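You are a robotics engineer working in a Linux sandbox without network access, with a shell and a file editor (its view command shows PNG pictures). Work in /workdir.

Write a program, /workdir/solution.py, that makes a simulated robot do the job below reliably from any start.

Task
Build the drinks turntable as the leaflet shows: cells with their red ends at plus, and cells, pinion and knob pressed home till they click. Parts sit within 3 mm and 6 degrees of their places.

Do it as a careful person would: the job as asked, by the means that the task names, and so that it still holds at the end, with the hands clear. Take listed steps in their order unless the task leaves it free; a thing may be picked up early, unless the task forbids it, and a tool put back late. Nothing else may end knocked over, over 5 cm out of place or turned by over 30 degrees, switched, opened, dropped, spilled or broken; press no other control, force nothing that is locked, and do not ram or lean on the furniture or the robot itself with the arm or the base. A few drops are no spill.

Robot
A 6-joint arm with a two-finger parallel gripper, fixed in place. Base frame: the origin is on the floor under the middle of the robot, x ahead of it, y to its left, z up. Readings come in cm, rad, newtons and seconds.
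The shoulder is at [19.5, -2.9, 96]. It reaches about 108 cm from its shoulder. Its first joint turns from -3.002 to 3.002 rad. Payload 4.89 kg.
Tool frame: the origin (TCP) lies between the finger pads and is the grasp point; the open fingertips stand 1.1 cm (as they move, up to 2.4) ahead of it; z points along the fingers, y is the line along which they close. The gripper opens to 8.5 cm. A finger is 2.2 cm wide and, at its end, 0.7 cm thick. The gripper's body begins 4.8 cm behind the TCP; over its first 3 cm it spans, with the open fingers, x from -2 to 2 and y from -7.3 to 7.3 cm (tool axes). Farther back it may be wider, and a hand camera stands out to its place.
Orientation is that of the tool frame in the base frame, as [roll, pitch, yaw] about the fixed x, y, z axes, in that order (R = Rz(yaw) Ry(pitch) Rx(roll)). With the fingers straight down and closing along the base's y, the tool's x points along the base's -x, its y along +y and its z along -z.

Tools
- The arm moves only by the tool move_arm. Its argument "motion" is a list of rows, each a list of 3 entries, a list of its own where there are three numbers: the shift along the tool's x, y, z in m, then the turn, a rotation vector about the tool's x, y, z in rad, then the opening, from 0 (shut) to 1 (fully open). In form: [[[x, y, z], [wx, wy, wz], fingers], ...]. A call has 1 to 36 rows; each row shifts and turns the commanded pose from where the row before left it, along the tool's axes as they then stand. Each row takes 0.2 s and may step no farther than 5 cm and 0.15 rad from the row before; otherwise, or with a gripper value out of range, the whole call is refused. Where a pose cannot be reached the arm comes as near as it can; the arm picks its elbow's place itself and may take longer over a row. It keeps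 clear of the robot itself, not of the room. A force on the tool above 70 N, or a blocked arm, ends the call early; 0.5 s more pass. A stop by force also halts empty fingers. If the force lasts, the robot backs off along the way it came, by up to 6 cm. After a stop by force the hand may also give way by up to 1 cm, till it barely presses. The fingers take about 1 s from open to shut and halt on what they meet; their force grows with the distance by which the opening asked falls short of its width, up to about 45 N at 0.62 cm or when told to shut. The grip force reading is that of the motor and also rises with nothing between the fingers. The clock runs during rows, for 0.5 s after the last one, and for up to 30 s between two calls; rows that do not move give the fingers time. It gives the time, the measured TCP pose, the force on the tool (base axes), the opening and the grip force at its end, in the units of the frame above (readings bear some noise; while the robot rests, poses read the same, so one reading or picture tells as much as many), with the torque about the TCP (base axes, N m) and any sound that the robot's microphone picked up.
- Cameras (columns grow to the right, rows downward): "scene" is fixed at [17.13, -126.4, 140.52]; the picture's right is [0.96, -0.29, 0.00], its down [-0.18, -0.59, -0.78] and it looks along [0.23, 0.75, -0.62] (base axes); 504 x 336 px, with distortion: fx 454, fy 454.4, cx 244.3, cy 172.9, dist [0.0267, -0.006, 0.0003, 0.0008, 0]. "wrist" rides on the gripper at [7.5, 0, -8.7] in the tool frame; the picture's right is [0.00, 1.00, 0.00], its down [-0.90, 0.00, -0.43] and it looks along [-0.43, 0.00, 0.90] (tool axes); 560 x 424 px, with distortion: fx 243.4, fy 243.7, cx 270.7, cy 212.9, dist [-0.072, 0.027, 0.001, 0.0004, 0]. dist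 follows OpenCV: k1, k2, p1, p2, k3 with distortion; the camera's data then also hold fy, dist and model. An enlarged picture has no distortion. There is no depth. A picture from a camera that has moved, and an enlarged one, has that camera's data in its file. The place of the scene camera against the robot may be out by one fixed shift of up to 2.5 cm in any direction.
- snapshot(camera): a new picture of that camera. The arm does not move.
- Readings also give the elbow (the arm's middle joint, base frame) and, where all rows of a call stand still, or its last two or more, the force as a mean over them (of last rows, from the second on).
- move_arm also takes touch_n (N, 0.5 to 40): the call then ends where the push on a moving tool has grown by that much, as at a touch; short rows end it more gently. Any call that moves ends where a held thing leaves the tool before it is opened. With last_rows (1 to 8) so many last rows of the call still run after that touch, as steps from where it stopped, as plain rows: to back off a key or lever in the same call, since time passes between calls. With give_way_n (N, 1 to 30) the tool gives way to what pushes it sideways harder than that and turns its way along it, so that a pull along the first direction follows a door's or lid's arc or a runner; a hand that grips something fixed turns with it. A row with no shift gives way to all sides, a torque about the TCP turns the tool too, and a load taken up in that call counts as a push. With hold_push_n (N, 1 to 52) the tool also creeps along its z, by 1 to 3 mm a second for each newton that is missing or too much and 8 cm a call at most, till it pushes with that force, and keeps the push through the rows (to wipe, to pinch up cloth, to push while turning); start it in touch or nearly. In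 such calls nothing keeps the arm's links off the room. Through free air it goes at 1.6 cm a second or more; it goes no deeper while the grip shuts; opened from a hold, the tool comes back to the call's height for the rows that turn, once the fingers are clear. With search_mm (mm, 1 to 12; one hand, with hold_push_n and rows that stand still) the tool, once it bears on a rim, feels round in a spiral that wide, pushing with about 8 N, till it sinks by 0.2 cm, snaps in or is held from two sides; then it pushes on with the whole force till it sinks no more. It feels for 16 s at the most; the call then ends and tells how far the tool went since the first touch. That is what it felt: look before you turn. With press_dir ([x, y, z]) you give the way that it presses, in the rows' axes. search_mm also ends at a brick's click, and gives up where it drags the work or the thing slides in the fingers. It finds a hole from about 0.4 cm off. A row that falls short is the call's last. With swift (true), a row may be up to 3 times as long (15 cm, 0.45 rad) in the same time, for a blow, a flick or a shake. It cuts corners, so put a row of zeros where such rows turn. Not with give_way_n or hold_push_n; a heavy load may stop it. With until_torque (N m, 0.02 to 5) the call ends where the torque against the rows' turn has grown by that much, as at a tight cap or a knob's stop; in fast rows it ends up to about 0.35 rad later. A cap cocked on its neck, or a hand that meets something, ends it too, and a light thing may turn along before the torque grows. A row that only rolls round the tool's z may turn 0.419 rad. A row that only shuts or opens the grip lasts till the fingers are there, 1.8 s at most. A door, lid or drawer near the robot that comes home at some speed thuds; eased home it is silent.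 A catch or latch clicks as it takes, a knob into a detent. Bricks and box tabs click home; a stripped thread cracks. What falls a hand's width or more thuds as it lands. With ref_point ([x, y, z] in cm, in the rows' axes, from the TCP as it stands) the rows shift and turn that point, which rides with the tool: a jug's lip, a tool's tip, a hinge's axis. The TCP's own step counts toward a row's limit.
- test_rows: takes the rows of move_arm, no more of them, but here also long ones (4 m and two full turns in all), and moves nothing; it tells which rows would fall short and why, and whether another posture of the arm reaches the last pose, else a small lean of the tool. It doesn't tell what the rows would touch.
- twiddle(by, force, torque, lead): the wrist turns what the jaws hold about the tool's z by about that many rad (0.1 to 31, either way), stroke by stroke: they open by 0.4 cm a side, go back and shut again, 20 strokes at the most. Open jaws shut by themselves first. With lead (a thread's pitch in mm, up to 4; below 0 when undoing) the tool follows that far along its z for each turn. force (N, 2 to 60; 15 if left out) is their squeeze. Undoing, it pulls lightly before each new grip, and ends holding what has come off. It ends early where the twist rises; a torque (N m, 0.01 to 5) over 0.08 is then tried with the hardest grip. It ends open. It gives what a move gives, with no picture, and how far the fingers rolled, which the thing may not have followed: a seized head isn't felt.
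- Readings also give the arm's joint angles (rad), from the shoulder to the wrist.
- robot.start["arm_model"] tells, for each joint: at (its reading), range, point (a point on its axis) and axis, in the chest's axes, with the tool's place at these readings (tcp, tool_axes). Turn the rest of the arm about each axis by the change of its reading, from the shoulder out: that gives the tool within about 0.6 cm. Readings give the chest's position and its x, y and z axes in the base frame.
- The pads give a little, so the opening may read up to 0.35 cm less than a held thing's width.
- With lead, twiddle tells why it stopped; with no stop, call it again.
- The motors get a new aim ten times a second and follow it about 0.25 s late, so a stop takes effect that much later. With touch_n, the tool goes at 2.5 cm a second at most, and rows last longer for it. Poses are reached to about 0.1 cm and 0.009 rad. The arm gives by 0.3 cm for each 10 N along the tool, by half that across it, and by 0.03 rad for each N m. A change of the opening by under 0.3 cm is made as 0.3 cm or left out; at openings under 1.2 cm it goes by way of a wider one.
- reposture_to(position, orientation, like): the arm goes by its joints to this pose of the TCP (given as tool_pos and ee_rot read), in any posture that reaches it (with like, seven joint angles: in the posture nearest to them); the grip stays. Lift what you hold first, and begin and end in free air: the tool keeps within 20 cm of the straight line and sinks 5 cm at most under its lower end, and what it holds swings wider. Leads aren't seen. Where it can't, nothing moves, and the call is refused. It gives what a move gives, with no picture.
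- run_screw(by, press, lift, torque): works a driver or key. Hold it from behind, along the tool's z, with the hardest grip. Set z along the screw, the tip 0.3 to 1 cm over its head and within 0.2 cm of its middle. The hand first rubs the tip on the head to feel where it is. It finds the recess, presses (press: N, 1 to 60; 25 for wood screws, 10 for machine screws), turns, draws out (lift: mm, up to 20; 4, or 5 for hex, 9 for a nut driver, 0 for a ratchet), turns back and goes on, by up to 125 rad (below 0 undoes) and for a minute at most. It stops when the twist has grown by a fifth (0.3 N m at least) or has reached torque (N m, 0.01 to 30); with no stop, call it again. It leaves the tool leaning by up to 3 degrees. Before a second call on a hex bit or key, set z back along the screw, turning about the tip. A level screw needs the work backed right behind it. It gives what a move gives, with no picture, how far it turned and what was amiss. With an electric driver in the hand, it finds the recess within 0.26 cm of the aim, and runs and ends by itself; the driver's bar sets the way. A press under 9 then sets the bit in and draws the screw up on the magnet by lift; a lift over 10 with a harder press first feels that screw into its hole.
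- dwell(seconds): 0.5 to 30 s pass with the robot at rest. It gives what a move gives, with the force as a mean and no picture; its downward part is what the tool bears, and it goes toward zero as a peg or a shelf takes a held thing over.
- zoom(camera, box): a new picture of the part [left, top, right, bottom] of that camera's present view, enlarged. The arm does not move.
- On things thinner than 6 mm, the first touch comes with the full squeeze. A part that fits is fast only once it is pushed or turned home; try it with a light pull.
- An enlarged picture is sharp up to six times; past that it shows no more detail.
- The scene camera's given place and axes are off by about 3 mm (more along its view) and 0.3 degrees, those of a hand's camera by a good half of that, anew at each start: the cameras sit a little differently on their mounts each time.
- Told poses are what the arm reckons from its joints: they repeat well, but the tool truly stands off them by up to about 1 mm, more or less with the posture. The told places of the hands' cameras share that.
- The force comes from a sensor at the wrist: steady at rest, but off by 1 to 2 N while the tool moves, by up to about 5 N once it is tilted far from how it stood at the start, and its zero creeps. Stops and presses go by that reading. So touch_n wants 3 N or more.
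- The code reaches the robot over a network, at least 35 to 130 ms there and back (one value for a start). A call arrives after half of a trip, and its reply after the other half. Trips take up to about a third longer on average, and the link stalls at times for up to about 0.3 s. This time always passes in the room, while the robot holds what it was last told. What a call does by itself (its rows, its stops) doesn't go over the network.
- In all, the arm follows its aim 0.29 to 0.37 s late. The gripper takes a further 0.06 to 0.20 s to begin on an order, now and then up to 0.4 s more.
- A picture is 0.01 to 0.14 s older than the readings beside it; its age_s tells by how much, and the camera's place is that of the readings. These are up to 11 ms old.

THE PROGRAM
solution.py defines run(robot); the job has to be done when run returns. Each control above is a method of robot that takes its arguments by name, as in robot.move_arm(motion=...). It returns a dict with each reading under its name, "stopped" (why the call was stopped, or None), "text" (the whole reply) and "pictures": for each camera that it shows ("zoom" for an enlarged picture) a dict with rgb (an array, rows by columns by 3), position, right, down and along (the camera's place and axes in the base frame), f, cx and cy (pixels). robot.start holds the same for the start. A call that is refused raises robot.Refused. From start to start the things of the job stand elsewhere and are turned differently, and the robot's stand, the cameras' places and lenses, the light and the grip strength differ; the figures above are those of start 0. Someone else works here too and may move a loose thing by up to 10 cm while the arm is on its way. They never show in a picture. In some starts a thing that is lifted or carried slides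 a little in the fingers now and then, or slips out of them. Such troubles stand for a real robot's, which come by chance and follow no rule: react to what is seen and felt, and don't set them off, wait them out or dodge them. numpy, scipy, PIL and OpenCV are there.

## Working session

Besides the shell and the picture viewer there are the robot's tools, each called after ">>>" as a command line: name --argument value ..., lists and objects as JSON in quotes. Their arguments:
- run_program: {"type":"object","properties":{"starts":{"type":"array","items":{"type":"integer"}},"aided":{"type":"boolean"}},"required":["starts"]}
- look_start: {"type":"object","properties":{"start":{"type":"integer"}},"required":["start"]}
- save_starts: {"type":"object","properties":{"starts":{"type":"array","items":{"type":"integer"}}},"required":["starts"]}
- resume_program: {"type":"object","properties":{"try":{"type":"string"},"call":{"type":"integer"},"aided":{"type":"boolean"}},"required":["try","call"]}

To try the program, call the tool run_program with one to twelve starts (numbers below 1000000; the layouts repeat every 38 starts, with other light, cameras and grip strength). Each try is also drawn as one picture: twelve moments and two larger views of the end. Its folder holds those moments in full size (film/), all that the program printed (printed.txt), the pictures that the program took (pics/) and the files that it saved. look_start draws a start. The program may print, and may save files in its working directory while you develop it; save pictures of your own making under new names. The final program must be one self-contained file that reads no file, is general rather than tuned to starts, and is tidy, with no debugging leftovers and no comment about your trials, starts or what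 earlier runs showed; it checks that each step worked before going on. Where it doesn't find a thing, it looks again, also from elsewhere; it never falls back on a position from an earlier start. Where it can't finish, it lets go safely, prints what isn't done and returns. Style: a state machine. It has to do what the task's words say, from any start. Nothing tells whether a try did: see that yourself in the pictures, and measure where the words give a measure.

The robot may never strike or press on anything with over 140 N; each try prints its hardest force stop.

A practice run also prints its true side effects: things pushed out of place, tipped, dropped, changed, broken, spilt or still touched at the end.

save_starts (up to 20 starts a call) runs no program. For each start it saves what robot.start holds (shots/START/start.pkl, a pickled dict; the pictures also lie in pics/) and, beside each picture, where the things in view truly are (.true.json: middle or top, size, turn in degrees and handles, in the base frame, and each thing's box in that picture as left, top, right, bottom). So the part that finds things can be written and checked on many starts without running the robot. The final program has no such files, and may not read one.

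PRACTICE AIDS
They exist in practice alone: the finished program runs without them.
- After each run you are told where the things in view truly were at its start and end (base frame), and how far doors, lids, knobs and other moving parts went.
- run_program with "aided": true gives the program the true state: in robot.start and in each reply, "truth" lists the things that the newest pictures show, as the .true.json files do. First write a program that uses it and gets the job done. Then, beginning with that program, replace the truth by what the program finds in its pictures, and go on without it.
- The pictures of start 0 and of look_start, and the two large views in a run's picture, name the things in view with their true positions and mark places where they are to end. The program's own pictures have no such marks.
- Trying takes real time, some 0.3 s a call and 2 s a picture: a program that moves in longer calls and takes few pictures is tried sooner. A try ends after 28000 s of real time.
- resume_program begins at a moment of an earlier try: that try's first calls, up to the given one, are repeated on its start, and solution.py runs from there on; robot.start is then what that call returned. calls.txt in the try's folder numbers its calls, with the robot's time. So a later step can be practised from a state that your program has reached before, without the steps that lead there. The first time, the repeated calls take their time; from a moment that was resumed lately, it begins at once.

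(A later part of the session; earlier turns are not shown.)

```bash
cd /workdir && cat src/g_finder.py src/h_room.py
```

```text
# ---------------------------------------------------------------- finding parts by colour

MAP_STEP = 0.2
RED = (5, 16, 0.35)
ORANGE = (52, 11, 0.42)
BRASS = (75, 13, 0.25)
GEAR_BLUE = (228, 16, 0.25)
CELL_BLUE = (212, 16, 0.25)


def tints(tones):
    """Red over green and green over blue."""
    return tones[..., :2] - tones[..., 1:]


def colour_share(tint, colour):
    """How well tints match a colour, given as its hue, the hue's spread and its least strength."""
    hue, spread, least = colour
    off = np.degrees(wrap(np.arctan2(tint[..., 1], tint[..., 0]) - np.radians(hue)))
    return np.clip((np.linalg.norm(tint, axis=-1) - least) / 0.2, 0, 1) * np.exp(-0.5 * (off / spread) ** 4)


def ring_mean(image, inner, outer):
    steps = MAP_STEP * np.arange(-int(outer / MAP_STEP), int(outer / MAP_STEP) + 1)
    radius = np.hypot(*np.meshgrid(steps, steps))
    kernel = ((radius >= inner) & (radius <= outer)).astype(np.float32)
    return cv2.filter2D(image.astype(np.float32), -1, kernel / kernel.sum())


class TableMap:
    """A picture laid out flat on a grid of points on the ground, with a score for each kind of part.

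    hides(points, eye) tells which points something stands in front of.
    """

    def __init__(self, view, points, hides):
        self.view, self.points = view, points
        coarse = points[::4, ::4] + UP
        clear = view.inside(view.project(coarse), 4) & ~view.behind_fingers(coarse)
        clear &= (unit(view.camera.p - coarse)[..., 2] > 0.55) & ~hides(coarse, view.camera.p)
        clear = cv2.erode(clear.astype(np.uint8), np.ones((3, 3), np.uint8))
        self.seen = np.kron(clear, np.ones((4, 4)))[:len(points), :len(points)] > 0
        self.tint = tints(self.tones_at(1.1))

    def tones_at(self, height):
        return self.view.colours(self.points + height * UP)

    def spot(self, colour, inner, outer):
        share = colour_share(self.tint, colour)
        return ring_mean(share, 0, inner) - ring_mean(share, outer, outer + 0.8)

    def knob(self):
        return self.spot(RED, 1.15, 1.7) - 4 * ring_mean(colour_share(self.tint, CELL_BLUE), 0, 1.8)

    def blue_gear(self):
        return self.spot(GEAR_BLUE, 1.3, 1.9) - 2 * ring_mean(colour_share(self.tint, RED), 0, 2.2)

    def pinion(self):
        return self.spot(BRASS, 1.05, 1.6)

    def roller(self):
        return self.spot(ORANGE, 0.7, 1.6)

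    def cell(self):
        """Red beside blue; the score peaks at the cell's middle."""
        red, blue = (ring_mean(colour_share(self.tint, c), 0, 0.5) for c in (RED, CELL_BLUE))
        best = np.zeros_like(red)
        for heading in headings(36):
            def at(image, along):
                return np.roll(image, np.round(-along * level(heading)[:2] / MAP_STEP).astype(int), (0, 1))

            parts = [at(red, 1.7), at(blue, 0.2), at(blue, -1.8)]
            best = np.maximum(best, 0.5 * (np.min(parts, axis=0) + np.mean(parts, axis=0)))
        return best

    def large_gear(self):
        """A dark bore in a cream disc that is lighter and warmer than its ground."""
        top, disc = self.tones_at(2.5).mean(axis=2), self.tones_at(0.8)
        bore = ring_mean(top, 0.55, 0.9) - ring_mean(top, 0, 0.3)
        cream = disc.mean(axis=2) + 2 * np.minimum(tints(disc)[..., 1], 0.1)
        step = ring_mean(cream, 1.3, 1.9) - ring_mean(cream, 2.3, 2.9)
        plain = np.linalg.norm(ring_mean(tints(disc), 0, 1.9), axis=2) < 0.2
        return plain * np.sqrt(np.clip(bore / 0.6, 0, 1) * np.clip(step / 0.3, 0, 1))

    def platter(self):
        """A dark mat inside a lighter ring."""
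        light = self.tones_at(2.0).mean(axis=2)
        dark = np.clip((np.median(light[self.seen]) - light) / 0.9, 0, 1) if self.seen.any() else 0 * light
        return ring_mean(dark, 6.8, 7.6) - ring_mean(dark, 8.1, 8.6) / 2 - ring_mean(dark, 9.5, 10.5) / 2

    def plainness(self):
        """One on bare ground, below zero at an edge."""
        tones = cv2.GaussianBlur(self.tones_at(0), (0, 0), 1.2)
        return 1 - cv2.morphologyEx(tones, cv2.MORPH_GRADIENT, np.ones((5, 5), np.uint8)).max(axis=2) / 0.1


def mean_score(maps, scorer):
    """A score averaged over the maps that show each point; zero where none does."""
    return sum(scorer(m) * m.seen for m in maps) / np.maximum(sum(m.seen.astype(float) for m in maps), 1)


def spots(maps, scorer, apart, least):
    """The places (point, score) where the maps agree on a part, the likeliest first."""
    scores = cv2.GaussianBlur(mean_score(maps, scorer), (0, 0), 1.0).ravel()
    keep = scores > least
    return strongest(maps[0].points.reshape(-1, 3)[keep], scores[keep], apart, 10)


def redness_ahead(view, pose):
    """Above zero where a cell at this pose shows red at its front end and blue at its back."""
    steps = np.linspace(1.2, 2.1, 5)[:, None] * pose.axis
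    beside = np.linspace(-0.4, 0.4, 5)[:, None, None] * np.cross(pose.axis, unit(view.camera.p - pose.p))
    front, back = (tints(view.colours(pose.p + side * steps + beside))[..., 0] for side in (1, -1))
    return min(front.mean(), -back.mean())
# ---------------------------------------------------------------- what stands in the hand's way


def edge_pixels(view, spacing):
    """Pixels on the picture's edges, one at the most to each square of the given side."""
    slope = np.hypot(cv2.Sobel(view.brightness, -1, 1, 0), cv2.Sobel(view.brightness, -1, 0, 1)) / 8
    rows, columns = np.array(slope.shape) // spacing
    squares = slope[:rows * spacing, :columns * spacing].reshape(rows, spacing, columns, spacing)
    squares = squares.transpose(0, 2, 1, 3).reshape(rows, columns, -1)
    row, column = np.nonzero(squares.max(axis=2) > 0.015)
    down, right = np.divmod(squares.argmax(axis=2)[row, column], spacing)
    pixels = np.column_stack([column * spacing + right, row * spacing + down]).astype(float)
    return pixels[~view.behind_fingers(view.camera.p + 30 * view.rays(pixels))]


def raised_points(view, others, table):
    """Points above the table, from the edges in one picture matched in pictures beside it."""
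    steps = np.arange(-4, 5, 2)
    patches = edge_pixels(view, 5)[:, None] + np.stack(np.meshgrid(steps, steps), -1).reshape(-1, 2)

    def pattern(picture, pixels):
        values = picture.sample(pixels, picture.brightness)
        values -= values.mean(axis=1, keepdims=True)
        return values / (np.linalg.norm(values, axis=1, keepdims=True) + 0.01)

    own = pattern(view, patches)
    ground = view.on_plane(patches, table) - view.camera.p
    depth = view.camera.p[2] - table
    shares = 1 / np.linspace(0.4, depth / max(depth - 27, 10), 90)
    match = np.array([np.min([np.sum(own * pattern(other, other.project(view.camera.p + share * ground)), axis=1)
                              for other in others], axis=0) for share in shares])
    best = match.argmax(axis=0)
    rival = np.where(np.abs(np.arange(len(shares))[:, None] - best) > 4, match, 0).max(axis=0)
    points = view.camera.p + shares[best, None] * ground.mean(axis=1)
    sure = (match.max(axis=0) > 0.85) & (match.max(axis=0) > rival + 0.15)
    return points[sure & (points[:, 2] > table + 4.5)]


def clustered(points):
    """Those of the points that have a few others close by."""
    return points[KDTree(points).query_ball_point(points, 2.5, return_length=True) > 3]


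class Leaflet:
    """An A3 sheet that leans on a stand, from points in its plane and views that show its sides.

    Its frame: the origin is the middle of its foot, y runs up the sheet and z faces the reader.
    """

    HALF_WIDTH, LENGTH, LEAN, TO_WALL = 21.0, 31.5, np.radians(30), 27.0

    def __init__(self, points, table, views):
        def offsets(heading):
            return points @ hand_down(heading, self.LEAN)[:, 0]

        facing = min(headings(720), key=lambda heading: np.var(offsets(heading)))
        normal, along = hand_down(facing, self.LEAN)[:, 0], level(facing + np.pi / 2)
        upward, middle = np.cross(normal, along), points.mean(axis=0)
        self.frame = Pose(middle - upward * (middle[2] - table) / upward[2],
                          np.column_stack([along, upward, normal]))
        places, half = np.arange(-50, 50, 0.25), round(4 * self.HALF_WIDTH)
        edges = self.edge_scores(places, views)
        sides, within = np.roll(edges, half) + np.roll(edges, -half), maximum_filter1d(edges, 2 * half - 16)
        inside = np.sum(np.abs((points - middle) @ along - places[:, None]) < self.HALF_WIDTH + 0.5, axis=1)
        scores = sides - 2 * within + 2 * inside / inside.max()
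        self.frame = self.frame.shifted(places[half + scores[half:-half].argmax()] * along)
        self.backward = -level(facing)

    def holds(self, points, thickness):
        x, _, z = self.frame.inverse()(points).T
        return (np.abs(x) < self.HALF_WIDTH + 1) & (np.abs(z) < thickness)

    def edge_scores(self, places, views):
        """For each place along the foot, how clearly the views show an edge that runs up from it."""
        x, y = np.meshgrid(places, np.arange(1, self.LENGTH - 2), indexing='ij')
        lines = self.frame(np.stack([x, y, 0 * x], -1))
        total, count = 0, 20
        for view in views:
            left, right = (np.median([view.colours(lines + side * k * self.frame.R[:, 0]) for k in (0.3, 0.6, 0.9)],
                                     axis=0) for side in (1, -1))
            shown = view.inside(view.project(lines), 8) & ~view.behind_fingers(lines)
            total += np.sum(shown * np.minimum(np.linalg.norm(left - right, axis=2) / 0.25, 1), axis=1)
            count += shown.sum(axis=1)
        return total / count

    def points(self):
        """Points on the sheet, on the sides of its stand and on the wall that it is taken to stand before."""
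        x, y = np.meshgrid(np.arange(-self.HALF_WIDTH, self.HALF_WIDTH + 0.5), np.arange(0.5, self.LENGTH + 0.5))
        sheet = self.frame(np.stack([x, y, 0 * x], -1))
        sides = sheet[:, [0, -1]].reshape(-1, 3)
        below = np.vstack([sides - drop * UP for drop in np.arange(1.5, self.LENGTH, 1.5)])
        wall = [self.frame([x, 0, 0]) + self.TO_WALL * self.backward + z * UP
                for x in np.arange(-34, 35, 2) for z in np.arange(1, 60, 2)]
        return np.vstack([sheet.reshape(-1, 3), below[below[:, 2] > self.frame.p[2]], wall])

    def shuts_off(self, point):
        """Whether a place lies under the stand or close to the wall."""
        behind, aside = (point - self.frame.p) @ self.backward, abs(self.frame.inverse()(point)[0])
        return behind > (1 if aside < self.HALF_WIDTH - 1 else self.TO_WALL - 4)

    def hides(self, points, eye):
        points, eye = self.frame.inverse()(points), self.frame.inverse()(eye)
        behind = points[..., 2] * eye[2] < 0
        met = eye + (points - eye) * eye[2] / np.where(behind, eye[2] - points[..., 2], 1)[..., None]
        return behind & (np.abs(met[..., 0]) < self.HALF_WIDTH) & (0 < met[..., 1]) & (met[..., 1] < self.LENGTH)


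def densest(points, radius):
    """The most points that lie within the radius of one of them."""
    return points[max(KDTree(points).query_ball_point(points[::3], radius), key=len)]


def find_leaflets(points, table, views):
    """The leaflets among raised points."""
    normals = np.array([hand_down(heading, Leaflet.LEAN)[:, 0] for heading in headings(180)])
    leaflets = []
    while len(points) >= 20:
        group = densest(points, 12)
        offsets = normals @ group.T
        slabs = np.round((offsets - offsets.min()) / 0.3).astype(int)
        votes = uniform_filter1d([np.bincount(row, minlength=slabs.max() + 1) * 1.0 for row in slabs], 5)
        normal, slab = np.unravel_index(votes.argmax(), votes.shape)
        sheet = group[np.abs(slabs[normal] - slab) <= 2]
        if len(sheet) < 20 or np.ptp(sheet[:, 2]) < 6:
            break
        rough = Leaflet(sheet, table, views)
        leaflet = Leaflet(points[rough.holds(points, 0.8)], table, views)
        if all(flat_distance(leaflet.frame.p, other.frame.p) > 2 * Leaflet.HALF_WIDTH for other in leaflets):
            leaflets.append(leaflet)
        points = points[~(rough.holds(points, 3.0) | leaflet.holds(points, 3.0))]
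    return leaflets


def with_margin(points, margin):
    return np.column_stack([points, np.full(len(points), margin)])


class Hand:
    """The gripper at some opening, with its camera and, if it counts, what it holds (shape, pose)."""

    CAMERA_AND_WRIST = np.array([[[3, -3, -15], [11, 3, -7]], [[-5, -5, -32], [5, 5, -16]]], float)

    def __init__(self, opening, load=None):
        self.boxes = np.vstack([hand_boxes(opening), self.CAMERA_AND_WRIST])
        self.load = load
        corners = [corner for low, high in self.boxes for corner in itertools.product(*zip(low, high))]
        self.hull = np.vstack([corners] + ([load[1](load[0].points)] if load else []))

    def hang(self, axes):
        """How far below the TCP the hand ends when the tool has these axes."""
        return float(-np.min(self.hull @ axes[2]))

    def clearance(self, things, tool):
        """The least gap between the hand and things (x, y, z, margin)."""
        things = things[np.hypot(*(things[:, :2] - tool.p[:2]).T) < 24 + 12 * np.hypot(*tool.axis[:2])]
        if len(things) == 0:
            return np.inf
        points = tool.inverse()(things[:, :3])
        gaps = np.maximum(self.boxes[:, :1] - points, points - self.boxes[:, 1:]).max(axis=2).min(axis=0)
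        if self.load:
            shape, held = self.load
            x, y, z = held.inverse()(points).T
            beyond = [np.hypot(x, y) - shape.radius, shape.bottom - z, z - shape.top]
            gaps = np.minimum(gaps, np.max(beyond, axis=0))
        return float(np.min(gaps - things[:, 3]))
```

```bash
cd /workdir && cat src/i_parts.py src/j_bench.py
```

```text
# ---------------------------------------------------------------- the kinds of part and their seats

LEANS = (0, 0.1, -0.1, 0.2, -0.2)
PITCHES = (0, 0.15, -0.15, 0.3, -0.3, 0.5, -0.5, 0.7, 0.9)
SEAT_TOLERANCE = 0.33
TILT_TOLERANCE = np.radians(6)


@dataclass
class Grasp:
    """A tool pose at which to shut the fingers, the part's width there and the room left beside it."""

    tool: Pose
    width: float
    room: float = 1.3

    @property
    def opening(self):
        return self.width + self.room

    def holds(self, opening):
        """Whether fingers that have shut to this opening have the part between them."""
        return self.width - min(0.45, 0.6 * self.width) < opening < self.width + 0.3


def pinch(tips, axes, width):
    """The grasp whose shut fingertips come to a point."""
    return Grasp(Pose(tips - axes[:, 2] * tip_reach(width), axes), width)


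@dataclass(eq=False)
class Kind:
    """A kind of part.

    width: its thickness between the fingers. tips: where on it the fingertips go.
    entry: how far above its seat it first meets the base. catch: from how far above
    its seat it may need a push. clicks: whether it has to be pressed home.
    """

    name: str
    shape: Shape
    scorer: object
    width: float
    tips: float
    entry: float
    catch: float = 0.3
    clicks: bool = False

    pace = 3.0
    rooms = (1.3, 0.7)
    tilts = (0, 0.4, 0.8)

    def resting(self, ground, axis):
        """The pose in which the part, with its axis so, rests over a point of the ground."""
        pose = along_axis(np.zeros(3), axis)
        middle, lowest = pose(self.shape.middle), pose(self.shape.points)[:, 2].min()
        return pose.shifted(ground - [middle[0], middle[1], lowest])

    def likeliest(self, ground, views):
        """A first guess at the pose of a part that the views show at a point of the ground."""
        return self.guesses(ground)[0]

    def misfit(self, axis):
        """How far an axis is from the way the part should lie to be taken to its seat."""
        return angle_between(axis, self.righted(axis))

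    def odd_guesses(self, ground):
        """Poses in which the part may have come to rest after a fall."""
        usual = self.guesses(ground)[0].axis
        slants = [angle_between(usual, UP) + tilt for tilt in self.tilts]
        return [self.resting(ground, np.cos(slant) * UP + np.sin(slant) * level(heading))
                for slant in slants for heading in headings(1 + int(24 * abs(np.sin(slant))))]

    def sections(self):
        """The places on its axis at which the part is at its widest."""
        return [self.shape.teeth[3] / 2 if self.shape.teeth else self.shape.middle[2]]

    def spans(self, part):
        """The level lines (middle, direction, width) across the part's widest section, or end to end."""
        shape, sideways = self.shape, level(heading_of(part.axis) + np.pi / 2)
        spans = [(part([0, 0, section]), turn(spin * part.axis) @ sideways, 2 * shape.radius)
                 for spin, section in itertools.product(headings(24), self.sections())]
        spans += [(part(shape.middle), side * part.axis, shape.top - shape.bottom) for side in (1, -1)]
        return [span for span in spans if abs(span[1][2]) < 0.27]

    def rough_grasps(self, part):
        """Pinches on the part however it lies, if need be by the pads' corners: enough to lay it down anew."""
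        ground = part(self.shape.points)[:, 2].min()
        for (centre, y, width), pitch in itertools.product(self.spans(part), PITCHES):
            axes = hand_down(heading_of(y) + np.pi / 2) @ turn([-np.arcsin(y[2]), 0, 0]) @ turn([0, pitch, 0])
            corner = FINGER_HALF_WIDTH * abs(axes[2, 0]) + (width / 2 + 1.4) * abs(y[2])
            for offset in (0, 0.35, 0.7):
                middle = centre + offset * np.sign(axes[2, 0]) * axes[:, 0]
                past = min(0.5, (middle[2] - ground - corner - 0.15) / abs(axes[2, 2]))
                if past > 0.2:
                    yield pinch(middle + past * axes[:, 2], axes, width)
                    break

    def laying_axes(self, held, hand, heading):
        """The tool axes with which the hand lays the held part down most nearly as it should lie."""
        options = []
        for pitch in PITCHES:
            axes = hand_down(heading, pitch)
            axis = axes @ held.axis
            axes = turn(swing(axis, self.righted(axis)) * min(1, 0.15 / (self.misfit(axis) + 1e-9))) @ axes
            if hand.hang(axes) < -np.min(held(self.shape.points) @ axes[2]):
                options.append(axes)
        return min(options, key=lambda axes: self.misfit(axes @ held.axis), default=None)

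    def aligned(self, axes, held, seat):
        """The tool pose, with axes near the given ones, that puts the held part in the seat."""
        axis = axes @ held.axis
        axes = turn(swing(axis, seat.axis * np.sign(axis @ seat.axis))) @ axes
        return Pose(seat.p - axes @ held.p, axes)

    def held_by(self, tool, part):
        """The part's pose in the hand once the fingers have shut."""
        return tool.inverse() @ part

    def pads(self, tool):
        return tool([0, 0, tip_reach(self.width) - 0.5])

    def fit_tilted(self, views, pose):
        pose = fit_shape(views[:1], self.shape, pose, STANDING, 0.25).pose
        return fit_shape(views, self.shape, pose, tilting(pose), 0.5)

    def fit_in_hand(self, view, pose):
        fit = fit_shape([view], self.shape, pose, SHIFTING_FREELY, 0.2)
        tilted = fit_shape([view], self.shape, fit.pose, freedoms(np.eye(3), [view.tool.R[:, 1]]), 0.1)
        return tilted if tilted.support > fit.support + 0.1 else fit

    def right_way_round(self, view, pose):
        return True


class Standing(Kind):
    """Stands on its foot and goes onto an upright shaft."""

    tilts = (0, 0.3, 0.6, 1.0, 1.57, 2.1, 2.7, np.pi)

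    def guesses(self, ground):
        return [Pose(ground)]

    def righted(self, axis):
        return UP

    def grasps(self, part):
        """The grasps with which the part could be seated."""
        if self.misfit(part.axis) < 0.6:
            for heading, pitch in itertools.product(headings(24), LEANS):
                tips = part.p + part.axis * (self.tips + FINGER_HALF_WIDTH * abs(pitch))
                yield pinch(tips, turn(swing(UP, part.axis)) @ hand_down(heading, pitch), self.width)

    def places(self, held, seat):
        """The tool poses that put the held part in the seat."""
        return [self.aligned(hand_down(heading), held, seat) for heading in headings(24)]


class Capped(Standing):
    """A knob, whose ends differ only by the bore in its foot."""

    def right_way_round(self, view, pose):
        eye = pose.inverse()(view.camera.p)
        if eye[2] < self.shape.top + 0.2 * np.linalg.norm(eye):
            return True
        rings = np.array([[radius * level(h) + self.shape.top * UP for h in headings(12)] for radius in (0.2, 0.6)])
        middle, round_it = view.colours(pose(rings))[..., 0]
        return np.quantile(middle, 0.3) > np.median(round_it) - 0.3


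class Rimmed(Standing):
    """A wide dish that is pinched by its rim, with one fingertip down on its floor."""

    pace = 1.5
    rooms = (1.0,)
    tilts = (0, 0.28)

    def grasps(self, part):
        radius, upright = self.shape.radius - self.width / 2, turn(swing(UP, part.axis))
        for heading, side, lean in itertools.product(headings(36), (1, -1), np.arange(0, 0.2, 0.03)):
            axes = turn(lean * level(heading + np.pi / 2)) @ hand_down(heading + side * np.pi / 2)
            yield pinch(part.p + upright @ (radius * level(heading) + self.tips * UP), upright @ axes, self.width)

    def rough_grasps(self, part):
        return []

    def held_by(self, tool, part):
        pads = self.pads(tool)
        sag = 0.035 * unit(np.cross(UP, part.p - pads))
        return tool.inverse() @ part.turned(swing(part.axis, -tool.axis) + sag, pads)

    def fit_tilted(self, views, pose):
        """Follows the mat's dark edge first."""
        reaches = views[0].scale_at(pose.p) * np.array([1.5, 1.5, 1.0, 1.0, 0.6, 0.35, 0.2])
        for some in (views[:1], views):
            pose = fit_outline(some, self.shape.mat_outline, pose, tilting(pose), reaches, contrast=0.12).pose
        return fit_shape(views, self.shape, pose, tilting(pose), 0.15)

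    def fit_in_hand(self, view, pose):
        """Follows the mat's dark edge first, with the dish hinged between the fingers."""
        shape, pads, (x, y, z) = self.shape, self.pads(view.tool), view.tool.R.T
        fits = []
        for guess in (pose.turned(sag * x, pads) for sag in (0, 0.03, -0.03)):
            for shifts, turns, reaches in (([], [x, z], [12, 6]), ([z], [x, y, z], [6, 3])):
                free = freedoms(shifts, turns, guess.p - pads)
                guess = fit_outline([view], shape.mat_outline, guess, free, reaches, contrast=0.06).pose
            fits.append(fit_outline([view], shape.outline, guess, freedoms(np.eye(3), [x, y]), [3, 3, 2, 2]))
        return best_fit(fits)


class Lying(Kind):
    """Lies on its side and is pinched across its middle."""

    offsets = (0, 0.35, -0.35)
    directions = (1, -1)

    def guesses(self, ground):
        return [self.resting(ground + 0.3 * UP, level(heading))
                for heading in headings(48)[:48 // len(self.directions)]]

    def righted(self, axis):
        return level(heading_of(axis))

    def grasps(self, part):
        for side, roll, pitch, offset in itertools.product((1, -1), LEANS, LEANS, self.offsets):
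            x = side * part.axis
            axes = hand_down(heading_of(x), np.arcsin(x[2])) @ turn([roll, 0, 0]) @ turn([0, pitch, 0])
            yield pinch(part.p + offset * part.axis + self.tips * axes[:, 2], axes, self.width)

    def places(self, held, seat):
        side = np.sign(held.axis[0])
        return [self.aligned(hand_down(heading_of(side * direction * seat.axis)), held, seat)
                .turned(roll * seat.axis, seat.p) for direction in self.directions for roll in LEANS]


class Polarised(Lying):
    """A cell, which goes in only one way round."""

    offsets = (0,)
    directions = (1,)
    tilts = (0, 0.3, -0.3, 0.6, -0.6)

    def likeliest(self, ground, views):
        return max(self.guesses(ground), key=lambda pose: sum(max(redness_ahead(v, pose), 0) for v in views))

    def sections(self):
        return [0, 0.7, -0.7, 1.4, -1.4, 2.1, -2.1, 2.7, -2.7]

    def right_way_round(self, view, pose):
        return redness_ahead(view, pose) > 0.05


CELL = Polarised('cell', CELL_SHAPE, TableMap.cell, width=1.45, tips=0.45, entry=1.35, catch=0.85, clicks=True)
PINION = Standing('pinion', PINION_SHAPE, TableMap.pinion, width=1.4, tips=1.0, entry=1.2, catch=0.45, clicks=True)
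BLUE_GEAR = Standing('blue gear', BLUE_SHAPE, TableMap.blue_gear, width=1.5, tips=1.0, entry=1.4)
LARGE_GEAR = Standing('large gear', LARGE_SHAPE, TableMap.large_gear, width=2.0, tips=1.1, entry=1.95)
ROLLER = Lying('roller', ROLLER_SHAPE, TableMap.roller, width=2.1, tips=0.55, entry=1.55)
PLATTER = Rimmed('platter', PLATTER_SHAPE, TableMap.platter, width=0.34, tips=2.0, entry=1.8, catch=0.35)
KNOB = Capped('knob', KNOB_SHAPE, TableMap.knob, width=2.4, tips=0.6, entry=1.1, catch=0.45, clicks=True)
KINDS = (CELL, PINION, BLUE_GEAR, LARGE_GEAR, ROLLER, PLATTER, KNOB)


@dataclass(eq=False)
class Step:
    """One part to be fitted. The seat, and the pose in which it was seen there, are in the base's frame."""

    kind: Kind
    seat: Pose
    seen: Pose = None
    clicked: bool = False
    setbacks: int = 0

    def fits(self, pose, lift=0.0):
        """Whether a part at this pose sits in the seat, or up to lift cm above it."""
        middle = self.kind.shape.middle
        miss = pose(middle) - self.seat(middle)
        miss[2] -= np.clip(miss[2], 0, lift)
        tilt = angle_between(pose.axis, self.seat.axis)
        return np.linalg.norm(miss) < SEAT_TOLERANCE and tilt < TILT_TOLERANCE + lift / 3


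def leaflet_steps():
    cells = [Step(CELL, along_axis([0, y, 1.05], [1, 0, 0])) for y in (4.7, -4.7)]
    gears = [Step(kind, Pose([x, 0, 0])) for kind, x in ((PINION, 6.0), (BLUE_GEAR, 3.5), (LARGE_GEAR, 0))]
    rollers = [Step(ROLLER, along_axis(6.8 * level(h) + 1.6 * UP, level(h))) for h in headings(4) + np.pi / 4]
    return cells + gears + rollers + [Step(PLATTER, Pose([0, 0, 1.0])), Step(KNOB, Pose(KNOB_SEAT))]


def meshing_turn(gear, pose, mate, mate_pose):
    """The least turn about the upright that brings a gear's teeth between those of its mate."""
    line = heading_of(pose.p - mate_pose.p)
    phase = (mate_pose.heading - line) * mate.teeth[0] + (pose.heading - line - np.pi) * gear.teeth[0]
    return wrap(np.pi - phase) / gear.teeth[0]
# ---------------------------------------------------------------- what is known of the table

USUAL_TABLE_HEIGHT = 74.0
FREE_RADIUS = 30.0


@dataclass(eq=False)
class Spot:
    """Where a loose part seems to lie, and how surely."""

    kind: Kind
    pose: Pose
    score: float

    @property
    def middle(self):
        return self.pose(self.kind.shape.middle)

    def is_at(self, other, within):
        return self.kind is other.kind and flat_distance(self.middle, other.middle) < within


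class Bench:
    """What is known of the base, the fitted parts, the loose ones and all else on the table.

    target: the spot of the part at hand. held: that part's pose in the fingers, while they hold it.
    tried: spots that were of no use. free: (point, room) of places where a part could be laid down.
    stations: the places that were looked at from high up, each with a view and the raised points seen.
    """

    def __init__(self):
        self.steps = leaflet_steps()
        self.base = None
        self.stations = []
        self.leaflets = []
        self.fixtures = np.zeros((0, 4))
        self.loose = []
        self.tried = []
        self.free = []
        self.target = None
        self.held = None

    @property
    def table(self):
        return USUAL_TABLE_HEIGHT if self.base is None else self.base.p[2] - DECK_HEIGHT

    @property
    def fitted(self):
        return [step for step in self.steps if step.seen is not None]

    def wanted(self, kind):
        return sum(step.kind is kind and step.seen is None for step in self.steps)

    def on_base(self, points, margin=0.0):
        x, y, _ = np.moveaxis(self.base.inverse()(points), -1, 0)
        on_tab = (np.abs(x) < TAB_HALF_WIDTH + margin) & (-TAB_END - margin < y) & (y < 0)
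        return on_tab | (np.hypot(x, y) < DECK_RADIUS + margin)

    def ground(self, points):
        """The points of the table, the base or the fitted platter that lie under these."""
        z = np.where(self.on_base(points), self.base.p[2], self.table)
        for step in self.fitted:
            if step.kind is PLATTER:
                on_mat = np.linalg.norm((points - self.base.p)[..., :2], axis=-1) < DECK_RADIUS
                z = np.where(on_mat, self.base(step.seat.p)[2] + PLATTER_SHAPE.mat[1], z)
        return np.concatenate([points[..., :2], z[..., None]], axis=-1)

    def hides(self, points, eye):
        """Which of the points the base or a leaflet hides from the eye."""
        share = (self.base.p[2] - points[..., 2:]) / (eye[2] - points[..., 2:])
        behind_base = (share[..., 0] > 0) & self.on_base(points + share * (eye - points))
        return np.any([behind_base] + [leaflet.hides(points, eye) for leaflet in self.leaflets], axis=0)

    def is_fitted(self, kind, middle):
        return any(step.kind is kind and flat_distance(self.base(step.seat.p), middle) < 1.2
                   for step in self.fitted)

    def merit(self, spot):
        return spot.score - 0.03 * max(0.0, flat_distance(spot.middle, self.base.p) - 34)

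    def spots_of(self, kind):
        """The spots of a kind, the likeliest first."""
        return sorted((spot for spot in self.loose if spot.kind is kind and self.merit(spot) > 0.2),
                      key=self.merit, reverse=True)

    def next_spot(self, kind):
        """Where to look for a part next, or None. One that has fallen on the base comes first."""
        fresh = [spot for spot in self.spots_of(kind) if not any(spot.is_at(old, 1.2) for old in self.tried)]
        fallen = [spot for spot in fresh if spot.score > 0.55 and self.on_base(spot.middle)]
        return next(iter(fallen + fresh), None)

    def things(self):
        """Points (x, y, z, margin) on all that the hand should keep clear of, but for its target."""
        things = [self.fixtures]
        if self.base is not None:
            things.append(with_margin(self.base(base_points()), 0))
        things += [with_margin((self.base @ step.seat)(step.kind.shape.points), 0) for step in self.fitted]
        things += [with_margin(spot.pose(kind.shape.points), 0.15) for kind in KINDS
                   for spot in self.spots_of(kind)[:self.wanted(kind)]
                   if spot.score > 0.4 and spot is not self.target]
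        return np.vstack(things)

    def is_shut_off(self, point):
        return any(leaflet.shuts_off(point) for leaflet in self.leaflets)

    def is_surveyed(self, point):
        return any(flat_distance(place, point) < 13 for place, _, _ in self.stations)

    def note_fixtures(self):
        """Works out from the stations what stands up from the table."""
        _, views, raised = zip(*self.stations)
        raised = np.vstack(raised)
        raised = clustered(raised[~self.on_base(raised, 1.0)])
        self.leaflets = [leaflet for leaflet in find_leaflets(raised, self.table, views)
                         if not leaflet.shuts_off(self.base.p)]
        self.loose = [spot for spot in self.loose if not self.is_shut_off(spot.middle)]
        self.fixtures = with_margin(np.vstack([raised] + [leaflet.points() for leaflet in self.leaflets]), 0.8)

    def note_parts(self, views, centre, half):
        """Renews the loose parts known in a square of the table from pictures of it; gives their maps.

        A spot that no longer shows may only be in glare, so its score fades by degrees.
        """
        points = self.ground(grid(centre, half, MAP_STEP))
        maps = [TableMap(view, points, self.hides) for view in views]

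        def in_sight(spot):
            i, j = np.round((spot.middle - centre + half)[:2] / MAP_STEP).astype(int)
            border = spot.kind.shape.size / MAP_STEP
            return border < min(i, j) and max(i, j) < len(points) - border and any(m.seen[i, j] for m in maps)

        found = [Spot(kind, kind.likeliest(ground, views), score) for kind in filter(self.wanted, KINDS)
                 for ground, score in spots(maps, kind.scorer, max(2.2, kind.shape.radius), 0.25)]
        found = [spot for spot in found if in_sight(spot)
                 and not (self.is_fitted(spot.kind, spot.middle) or self.is_shut_off(spot.middle))]
        for spot in filter(in_sight, self.loose):
            spot.score *= 0 if any(spot.is_at(other, 2.0) for other in found) else 0.55
        self.loose = [spot for spot in self.loose if spot.score > 0.2] + found
        return maps

    def note_free_places(self, maps):
        """Finds room on the bare table round the base."""
        points = maps[0].points
        bare = (mean_score(maps, TableMap.plainness) > 0) & ~self.on_base(points, 1.0)
        patches = cv2.connectedComponents(bare.astype(np.uint8), connectivity=4)[1]
        votes = np.bincount(patches[bare & self.on_base(points, 5.0)], minlength=2)
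        table = np.pad(patches == max(votes.argmax(), 1), 1).astype(np.uint8)
        room = MAP_STEP * cv2.distanceTransform(table, cv2.DIST_L2, 3)[1:-1, 1:-1]
        usable = (room > 2.5) & (np.linalg.norm(points - self.base.p, axis=2) < FREE_RADIUS)
        self.free = strongest(points[usable], room[usable], 3, 80)

    def note_target(self, spot):
        self.target = spot
        self.loose = [other for other in self.loose if not other.is_at(spot, 1.4)] + [spot]

    def note_fitted(self, step, pose):
        step.seen = pose
        self.target = None
        self.loose = [spot for spot in self.loose if not self.is_fitted(spot.kind, spot.middle)]

    def note_let_go(self, tool):
        """The held part has left the tool here: it should lie somewhere below."""
        kind, pose = self.target.kind, tool @ self.held
        self.target.pose = kind.resting(self.ground(pose(kind.shape.middle)), kind.righted(pose.axis))
        self.target.score = 1.0
        self.tried, self.held = [], None
```

```bash
cd /workdir && cat src/k_pilot.py src/l_lookout.py
```

```text
# ---------------------------------------------------------------- choosing where the hand goes

CARRY_HEIGHT = 6.0


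def least(options):
    """Of (cost, choice) pairs the cheapest; (inf, None) where none will do."""
    return min((option for option in options if option[0] < np.inf), key=lambda option: option[0],
               default=(np.inf, None))


class Pilot:
    """Chooses grasps and places, and takes the hand there clear of what is on the table."""

    def __init__(self, arm, eyes, bench):
        self.arm, self.eyes, self.bench = arm, eyes, bench
        self.kinematics = arm.kinematics

    def hand(self):
        """The hand as it is now, or as wide as it is about to be."""
        if self.bench.held is None:
            return Hand(max(self.arm.opening, self.arm.width))
        return Hand(self.arm.opening, (self.bench.target.kind.shape, self.bench.held))

    def travel(self, goal):
        """Goes up, across and down to the goal, as high as it takes to keep clear."""
        start, hand, things = self.arm.aim, self.hand(), self.bench.things()
        hang = max(hand.hang(start.R), hand.hang(goal.R))
        for z in max(start.p[2], goal.p[2], self.bench.table + CARRY_HEIGHT + hang) + np.arange(0, 30, 1.5):
            way = self.kinematics.line(start.at_height(z), goal.at_height(z), 3)
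            if all(hand.clearance(things, pose) > 0.8 for pose in way):
                break
        pace = self.bench.target.kind.pace if hand.load else 4.0
        self.arm.move(start.at_height(z), goal.at_height(z), goal, step=pace)

    def look_from(self, target, distance, swivel=0.0, slant=0.0, aside=FREE_SIGHT):
        """Brings the camera to see the target, from the asked side or the nearest one with room."""
        if self.bench.held is None:
            self.arm.width = FULL_OPENING
        hand, things = self.hand(), self.bench.things()
        for farther, round_by in itertools.product((0, 5, 10, 20), (0, 0.7, -0.7, 1.4, -1.4)):
            pose = self.eyes.viewpoint(target, distance + farther, swivel + round_by, slant, aside)
            if self.kinematics.can_reach(pose) and hand.clearance(things, pose) > 1.5:
                return self.travel(pose)
        raise Setback('there is no room to look from')

    def strain(self, things, hand, tool, height):
        """How awkward a tool pose is that the hand comes down to from a height; inf if it won't do."""
        if not (self.kinematics.can_reach(tool) and self.kinematics.can_reach(tool.shifted(height * UP), 0.6)):
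            return np.inf
        lean = angle_between(tool.axis, -UP)
        room = min(hand.clearance(things, tool.shifted(z * UP)) for z in ((0, 1.2, 2.4) if lean > 0.25 else (0,)))
        roll = self.kinematics.solve(tool)[2]
        return np.inf if room < 0 else 2 * max(0.0, 1 - room / 0.6) ** 2 + 6 * lean + 0.03 * roll ** 2

    def turning(self, start, goal):
        return abs(self.kinematics.split(goal)[1] - self.kinematics.split(start)[1])

    def best_place(self, kind, held, seat, start):
        """The least awkward tool pose (strain, pose) that seats a part held so, coming from start."""
        hand, things = Hand(kind.width + 0.8), self.bench.things()
        return least((self.strain(things, hand, place, kind.entry + 1)
                      + 0.2 / kind.pace * self.turning(start, place), place) for place in kind.places(held, seat))

    def easiest(self, grasps, sequel):
        """The grasp on the target with the least strain, counting what its sequel costs; or None."""
        kind, things = self.bench.target.kind, self.bench.things()
        ground = self.bench.target.pose(kind.shape.points)[:, 2].min()
        hands, options = functools.cache(Hand), []
        for grasp, room in itertools.product(grasps, kind.rooms):
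            grasp = Grasp(grasp.tool, grasp.width, room)
            hand = hands(grasp.opening)
            if grasp.tool.p[2] - hand.hang(grasp.tool.R) > ground:
                options.append((self.strain(things, hand, grasp.tool, 0) + 0.3 * (room < 1), grasp))
        best = (np.inf, None)
        for strain, grasp in sorted(options, key=lambda option: option[0]):
            if strain >= best[0] - 0.1:
                break
            held = kind.held_by(grasp.tool, self.bench.target.pose)
            best = least([best, (strain + sequel(grasp, held), grasp)])
        log('grasp', round(best[0], 2), best[1] and (best[1].tool.p.round(1), best[1].tool.axis.round(2), best[1].opening))
        return best[1]

    def grasp_for_seat(self, seat):
        """The grasp with which the target is both taken and seated most easily, or None."""
        kind = self.bench.target.kind
        return self.easiest(kind.grasps(self.bench.target.pose),
                            lambda grasp, held: self.best_place(kind, held, seat, grasp.tool)[0])

    def grasp_for_table(self):
        """A grasp with which the target can at least be laid down better than it lies, or None."""
        kind, part = self.bench.target.kind, self.bench.target.pose

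        def misfit(grasp, held):
            axes = kind.laying_axes(held, Hand(grasp.opening), 0)
            return np.inf if axes is None else 12 * max(0.0, kind.misfit(axes @ held.axis) - 0.25)

        return self.easiest(itertools.chain(kind.grasps(part), kind.rough_grasps(part)), misfit)

    def best_rest(self):
        """A tool pose that lays the held part on a free place near the base, or None. Uses that place up."""
        bench, kind, held = self.bench, self.bench.target.kind, self.bench.held
        hand, things = Hand(self.arm.opening + 1.3), bench.things()
        load = self.hand()
        attitudes = [kind.laying_axes(held, hand, heading) for heading in headings(12)]

        def appeal(place):
            point, room = place
            return min(room - kind.shape.size, 5) - 0.06 * flat_distance(point, self.arm.aim.p)

        bench.free = sorted((place for place in bench.free if not bench.is_shut_off(place[0])), key=appeal)
        for index, (point, _) in list(enumerate(bench.free))[:-13:-1]:
            tools = []
            for axes in (axes for axes in attitudes if axes is not None):
                middle, points = axes @ held(kind.shape.middle), held(kind.shape.points) @ axes.T
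                tools.append(Pose(point - [middle[0], middle[1], points[:, 2].min()], axes))
            _, tool = least((self.strain(things, hand, tool, 3) + 0.1 * self.turning(self.arm.aim, tool), tool)
                            for tool in tools if load.clearance(things, tool) > 0.5)
            if tool:
                del bench.free[index]
                return tool
        return None

    def best_press(self, top):
        """The tool pose that sets the shut fingertips on a point, or None."""
        hand, things = Hand(0), self.bench.things()
        tools = [pinch(top, hand_down(heading, pitch), 0).tool
                 for heading, pitch in itertools.product(headings(24), LEANS)]
        return least((self.strain(things, hand, tool, 3) + 0.1 * self.turning(self.arm.aim, tool), tool)
                     for tool in tools)[1]
# ---------------------------------------------------------------- finding and measuring by sight

GOOD_FIT = 0.55
SURE_FIT = 0.7
SURVEY_RADIUS = 46.0


def fit_loose(views, kind, guesses):
    """The best fit of a loose part near one of the guesses. With two views its tilt is fitted too."""
    shape, single = kind.shape, len(views) == 1
    slid = (pose for pose in slide_outline(views[0], shape.plain_outline, guesses, 1.0)
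            if kind.right_way_round(views[0], pose))
    fits = [fit_shape(views, shape, pose, STANDING, 0.25) if single else kind.fit_tilted(views, pose)
            for pose in itertools.islice(slid, 3 if single else 7)]
    fits = sorted((fit for fit in fits if fit.count), key=lambda fit: -fit.support)[:len(views)]
    fits = [refit_shape(views, shape, fit, STANDING if single else tilting(fit.pose)) for fit in fits]
    return best_fit(fit for fit in fits if kind.right_way_round(views[0], fit.pose))


class Lookout:
    """Takes the hand's camera to the base and the parts and keeps the bench up to date."""

    def __init__(self, robot, pilot):
        self.robot, self.pilot = robot, pilot
        self.arm, self.eyes, self.bench = pilot.arm, pilot.eyes, pilot.bench
        self.target_view = None

    # ------------------------------------------------------------ the base

    def sight_marks(self, swivel=0.0, slant=0.0):
        """Looks at the deck and renews the base's pose. Gives the view, or None without the marks."""
        base = self.bench.base
        self.pilot.look_from(base.p, 23, swivel, slant)
        view = self.eyes.enlarged(base.p, 7.8)
        fit = fit_marks(view, base)
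        log('marks', round(fit.support, 2), fit.count, (fit.pose.p - base.p).round(2))
        if fit.support < 0.6 or fit.count < 50:
            return None
        self.bench.base = fit.pose
        return view

    def sight_tab(self):
        """Renews the base's pose from its tab. Tells whether it was seen."""
        tab = self.bench.base(KNOB_SEAT)
        self.pilot.look_from(tab, 24, aside=0.05)
        fit = fit_tab(self.eyes.enlarged(tab, 4.5), self.bench.base)
        if fit.support > 0.6:
            self.bench.base = fit.pose
        return fit.support > 0.6

    def sight_base(self):
        """Renews the base's pose from what of it should show. Tells whether it was seen."""
        return self.sight_marks() is not None if self.bench.wanted(PLATTER) else self.sight_tab()

    def outlines_of_base(self, place, distance, slant=0.0):
        """Looks at a place and gives the poses near it in which the base's outline shows."""
        self.pilot.look_from(place, distance, slant=slant)
        view = self.eyes.whole()
        for rough in base_candidates(view, grid(place, 22, 0.4).reshape(-1, 3), 0.4)[:2]:
            fit = fit_outline([view], base_silhouette, rough, SLIDING, [6, 4, 2, 2])
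            log('outline', fit.pose.p.round(1), round(fit.support, 2))
            if fit.support > 0.4:
                yield fit.pose

    def base_guesses(self):
        """Where the base was, then where it shows from afar: the scene camera's way first, then all round."""
        if self.bench.base is not None:
            yield self.bench.base.p
        origin = self.arm.kinematics.origin * [1, 1, 0] + (self.bench.table + DECK_HEIGHT) * UP
        middle = heading_of(np.array(self.robot.start['tool_pos']) - origin)
        centres = grid(origin, 100, 1.0).reshape(-1, 3)
        distances = np.linalg.norm(centres - origin, axis=1)
        centres = centres[(np.abs(distances - 72) < 28) & ((centres - origin) @ level(middle) > 0.3 * distances)]
        scene = View(self.robot.snapshot(camera='scene')['pictures']['scene'])
        bearings = [heading_of(pose.p - origin) for pose in base_candidates(scene, centres, 1.0)[:2]]
        for bearing in bearings + [middle + offset for offset in (0, 0.45, -0.45, 0.9, -0.9)]:
            if abs(wrap(bearing)) < 1.6:
                yield from (pose.p for pose in self.outlines_of_base(origin + 75 * level(bearing), 48, 0.4))

    def find_base(self):
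        """Looks in one place after another till the base is seen. Tells whether it was."""
        bench = self.bench
        for guess in self.base_guesses():
            for pose in self.outlines_of_base(guess, 40):
                known, bench.base = bench.base, pose
                if self.sight_base():
                    return True
                bench.base = known
        return False

    def calibrate(self):
        """Learns the camera's true seat from views of the deck. Tells whether they agree."""
        sightings = []
        for swivel, slant in ((0, 0), (0, 0.5), (2.1, 0), (-2.1, 0), (0, -0.25)):
            view = self.sight_marks(swivel, slant)
            if view is None:
                return False
            sightings.append((view, self.bench.base))
        self.bench.base, miss = self.eyes.calibrate(sightings)
        log('calibrated', self.bench.base.p.round(2), np.degrees(self.bench.base.heading).round(1), self.eyes.seat.p.round(2), round(miss, 2))
        return miss < 1.0

    def confirm_base(self, step):
        """With a part over its seat, sharpens the base's pose. Tells whether it is where it was."""
        base = self.bench.base
        if step.kind is KNOB:
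            view = self.eyes.enlarged(base(step.seat.p) + UP, 2.0)
            fit = refit_knob_shaft(view, base)
        else:
            view = self.eyes.enlarged(base(step.seat.p), 8.0)
            fit = refit_marks(view, base)
        log('confirm', (fit.pose.p - base.p).round(3), round(fit.support, 2), fit.count)
        keep('confirm', step.kind.name, view, fit.pose)
        if fit.support > SURE_FIT:
            self.bench.base = fit.pose
        return fit.support > SURE_FIT

    # ------------------------------------------------------------ the loose parts

    def station(self, place, swivel):
        """Takes three pictures from high over a place, to see what stands up there. Gives two of them."""
        inward = self.arm.kinematics.towards_robot(place) + swivel
        views = []
        for shift in (np.zeros(3), 5 * level(inward + np.pi / 2), 5 * level(inward)):
            self.pilot.look_from(place + shift, 45, swivel, aside=0.25)
            views.append(self.eyes.whole())
        self.bench.stations.append((place, views[0], raised_points(views[0], views[1:], self.bench.table)))
        return views[:2]

    def survey(self, attempt):
        """Maps the table round the base; each attempt looks from elsewhere and farther out."""
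        bench = self.bench
        centre = bench.base.p - DECK_HEIGHT * UP
        inward = level(self.arm.kinematics.towards_robot(centre))
        bench.stations, bench.tried = [], []
        views = [view for along in np.array([-15, 2, 19]) + 9 * (attempt % 2)
                 for view in self.station(centre + along * inward, (0, 0.5, -0.5)[attempt % 3])]
        bench.note_fixtures()
        bench.note_free_places(bench.note_parts(views, centre, SURVEY_RADIUS + 4 * min(attempt, 4)))
        log('survey', len(bench.leaflets), len(bench.free), [(s.kind.name, round(s.score, 2)) for s in bench.loose if s.score > 0.45])
        keep('survey', '', views, [s[2] for s in bench.stations], bench.base)

    def look_round(self, point, swivel):
        """Maps the table round a point."""
        place = np.r_[point[:2], self.bench.table]
        views = self.station(place, swivel)
        self.bench.note_fixtures()
        self.bench.note_parts(views, place, 24)
        log('round', place.round(1), [(l.frame.p[:2].round(1).tolist(), round(np.degrees(l.frame.heading))) for l in self.bench.leaflets], [(s.kind.name, round(s.score, 2)) for s in self.bench.loose if s.score > 0.45])
        keep('round', '', views, self.bench.stations[-1][2], self.bench.base, self.bench.fixtures)

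    def identify(self, spot, swivel):
        """Looks closely at a spot. Makes the part there the target and tells whether there is one."""
        bench, kind, shape = self.bench, spot.kind, spot.kind.shape
        distance = max(21, 3.1 * shape.radius)
        self.pilot.look_from(spot.middle, distance, swivel, aside=0.1)
        bench.note_parts([self.eyes.whole()], spot.middle, shape.size + 15)
        anew = [other for other in bench.spots_of(kind) if other is not spot and other.is_at(spot, 2.0)]
        spot = next(iter(anew), spot)
        ground = bench.ground(spot.middle)
        views = [self.eyes.enlarged(spot.middle, shape.size + 1.3)]
        fit = fit_loose(views, kind, kind.guesses(ground))
        log('identify', kind.name, spot.middle.round(1), round(spot.score, 2), len(anew), fit.pose and fit.pose.p.round(2), round(fit.support, 2), fit.count)
        if fit.support < SURE_FIT and anew:
            self.pilot.look_from(spot.middle, distance, swivel, slant=0.45, aside=0.1)
            views.append(self.eyes.enlarged(spot.middle, shape.size + 1.3))
            fit = fit_loose(views, kind, kind.odd_guesses(ground))
            log('!! odd', kind.name, fit.pose and (fit.pose.p.round(2), fit.pose.axis.round(2)), round(fit.support, 2), fit.count)
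        keep('identify', kind.name, views, fit.pose, ground)
        if fit.support < GOOD_FIT or bench.is_fitted(kind, fit.pose(shape.middle)):
            return False
        sight = fit.pose.p - views[0].camera.p
        sunk = max(0.0, bench.table - fit.pose(shape.points)[:, 2].min())
        bench.note_target(Spot(kind, fit.pose.shifted(sunk * sight / sight[2]), 1.0))
        self.target_view = views[0]
        return True

    def measure_from_above(self):
        """With the open fingers over the target, sharpens its pose. Tells whether it is still there."""
        spot = self.bench.target
        shape, rough = spot.kind.shape, spot.pose
        view = self.eyes.whole() if spot.kind is PLATTER else self.eyes.enlarged(spot.middle, shape.size + 0.8)
        turns = across(rough.axis) if angle_between(rough.axis, UP) > 0.001 else []
        guess = rough.towards(fit_shape([view], shape, rough, freedoms(np.eye(3)[:2], turns), 0.35).pose, 0.5)
        views, free = [self.target_view, view], freedoms(np.eye(3), turns)
        sight = unit(self.target_view.camera.p - rough.p)
        fit = fit_shape(views, shape, guess, free, 0.3)
        for lift in (0, -0.25, 0.25, -0.5, 0.5):
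            if fit.support < 0.85:
                fit = best_fit([fit, fit_shape(views, shape, rough.shifted(lift * sight), free, 0.15)])
        last = fit_shape([view], shape, fit.pose, SHIFTING, 0.1)
        log('hover', last.pose.p.round(2), round(last.support, 2), fit.pose.p.round(2), fit.pose.axis.round(3), round(fit.support, 2))
        keep('hover', spot.kind.name, [self.target_view, view], fit.pose)
        if fit.support < GOOD_FIT or last.support < 0.45:
            return False
        spot.pose = fit.pose
        return True

    def measure_in_hand(self):
        """Renews the part's pose in the fingers, in which it may have slid."""
        kind, held = self.bench.target.kind, self.bench.held
        middle = (self.arm.pose @ held)(kind.shape.middle)
        view = self.eyes.whole() if kind is PLATTER else self.eyes.enlarged(middle, kind.shape.size + 0.6)
        expected, (_, y, z) = view.tool @ held, view.tool.R.T
        fit = Fit(expected, 0.0, 0)
        for pitch, slide in itertools.product((0, 0.15, -0.15, 0.3, -0.3), (0, 0.3, 0.6, -0.3)):
            guess = expected.turned(pitch * y, kind.pads(view.tool)).shifted(slide * z)
            fit = best_fit([fit, kind.fit_in_hand(view, guess)])
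            if fit.support > SURE_FIT:
                break
        log('in hand', (view.tool.inverse() @ fit.pose).p.round(3), (view.tool.inverse() @ fit.pose).axis.round(3), 'was', held.p.round(3), round(fit.support, 2), fit.count)
        keep('hand', kind.name, view, fit.pose, expected)
        if fit.support < 0.45:
            raise Setback('it does not show in the fingers as it should')
        self.bench.held = view.tool.inverse() @ fit.pose

    # ------------------------------------------------------------ the fitted parts

    def seat_view(self, step, base):
        """A picture of a step's seat, with its poses in the base's frame."""
        shape = step.kind.shape
        return self.eyes.enlarged(base(step.seat(shape.middle)), shape.size + 0.6).seen_from(base)

    def seat_views(self, steps):
        """For each of the steps, pictures of its seat; None where the deck is not where it was."""
        bench, kind = self.bench, steps[0].kind
        if kind in (PLATTER, KNOB):
            self.sight_tab()
            middle = bench.base(steps[0].seat(kind.shape.middle))
            self.pilot.look_from(middle, max(23, 3.2 * kind.shape.radius), aside=0.1)
            return [[self.seat_view(steps[0], bench.base)]]
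        if self.sight_marks() is None:
            return None
        from_above = [self.seat_view(step, bench.base) for step in steps]
        self.pilot.look_from(bench.base.p, 23, slant=0.35)
        fit = refit_marks(self.eyes.enlarged(bench.base.p, 7.8), bench.base)
        log('slanted', (fit.pose.p - bench.base.p).round(2), round(fit.support, 2))
        base = fit.pose if fit.support > 0.4 else bench.base
        return [[view, self.seat_view(step, base)] for step, view in zip(steps, from_above)]


def pose_at_seat(step, views):
    """The pose, in the base's frame, in which the views show a step's part at its seat, or None."""
    kind, free = step.kind, tilting(step.seat)
    lifts = (0, 0.7 * kind.catch) if kind.clicks else (0,)
    starts = [step.seat.shifted(lift * UP) for lift in lifts]
    shifted = best_fit(fit_shape(views, kind.shape, start, SHIFTING_FREELY, 0.25) for start in starts)
    fit = best_fit(fit_shape(views, kind.shape, start, free, slack)
                   for start, slack in ((shifted.pose, 0.15), (starts[-1], 0.25)))
    log('seated', kind.name, fit.pose.p.round(2), 'miss %.2f tilt %.1f' % (np.linalg.norm(fit.pose(kind.shape.middle) - step.seat(kind.shape.middle)), np.degrees(angle_between(fit.pose.axis, step.seat.axis))), round(fit.support, 2), fit.count)
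    keep('seated', kind.name, views, fit.pose, step.seat)
    return fit.pose if fit.support > SURE_FIT and kind.right_way_round(views[0], fit.pose) else None
```

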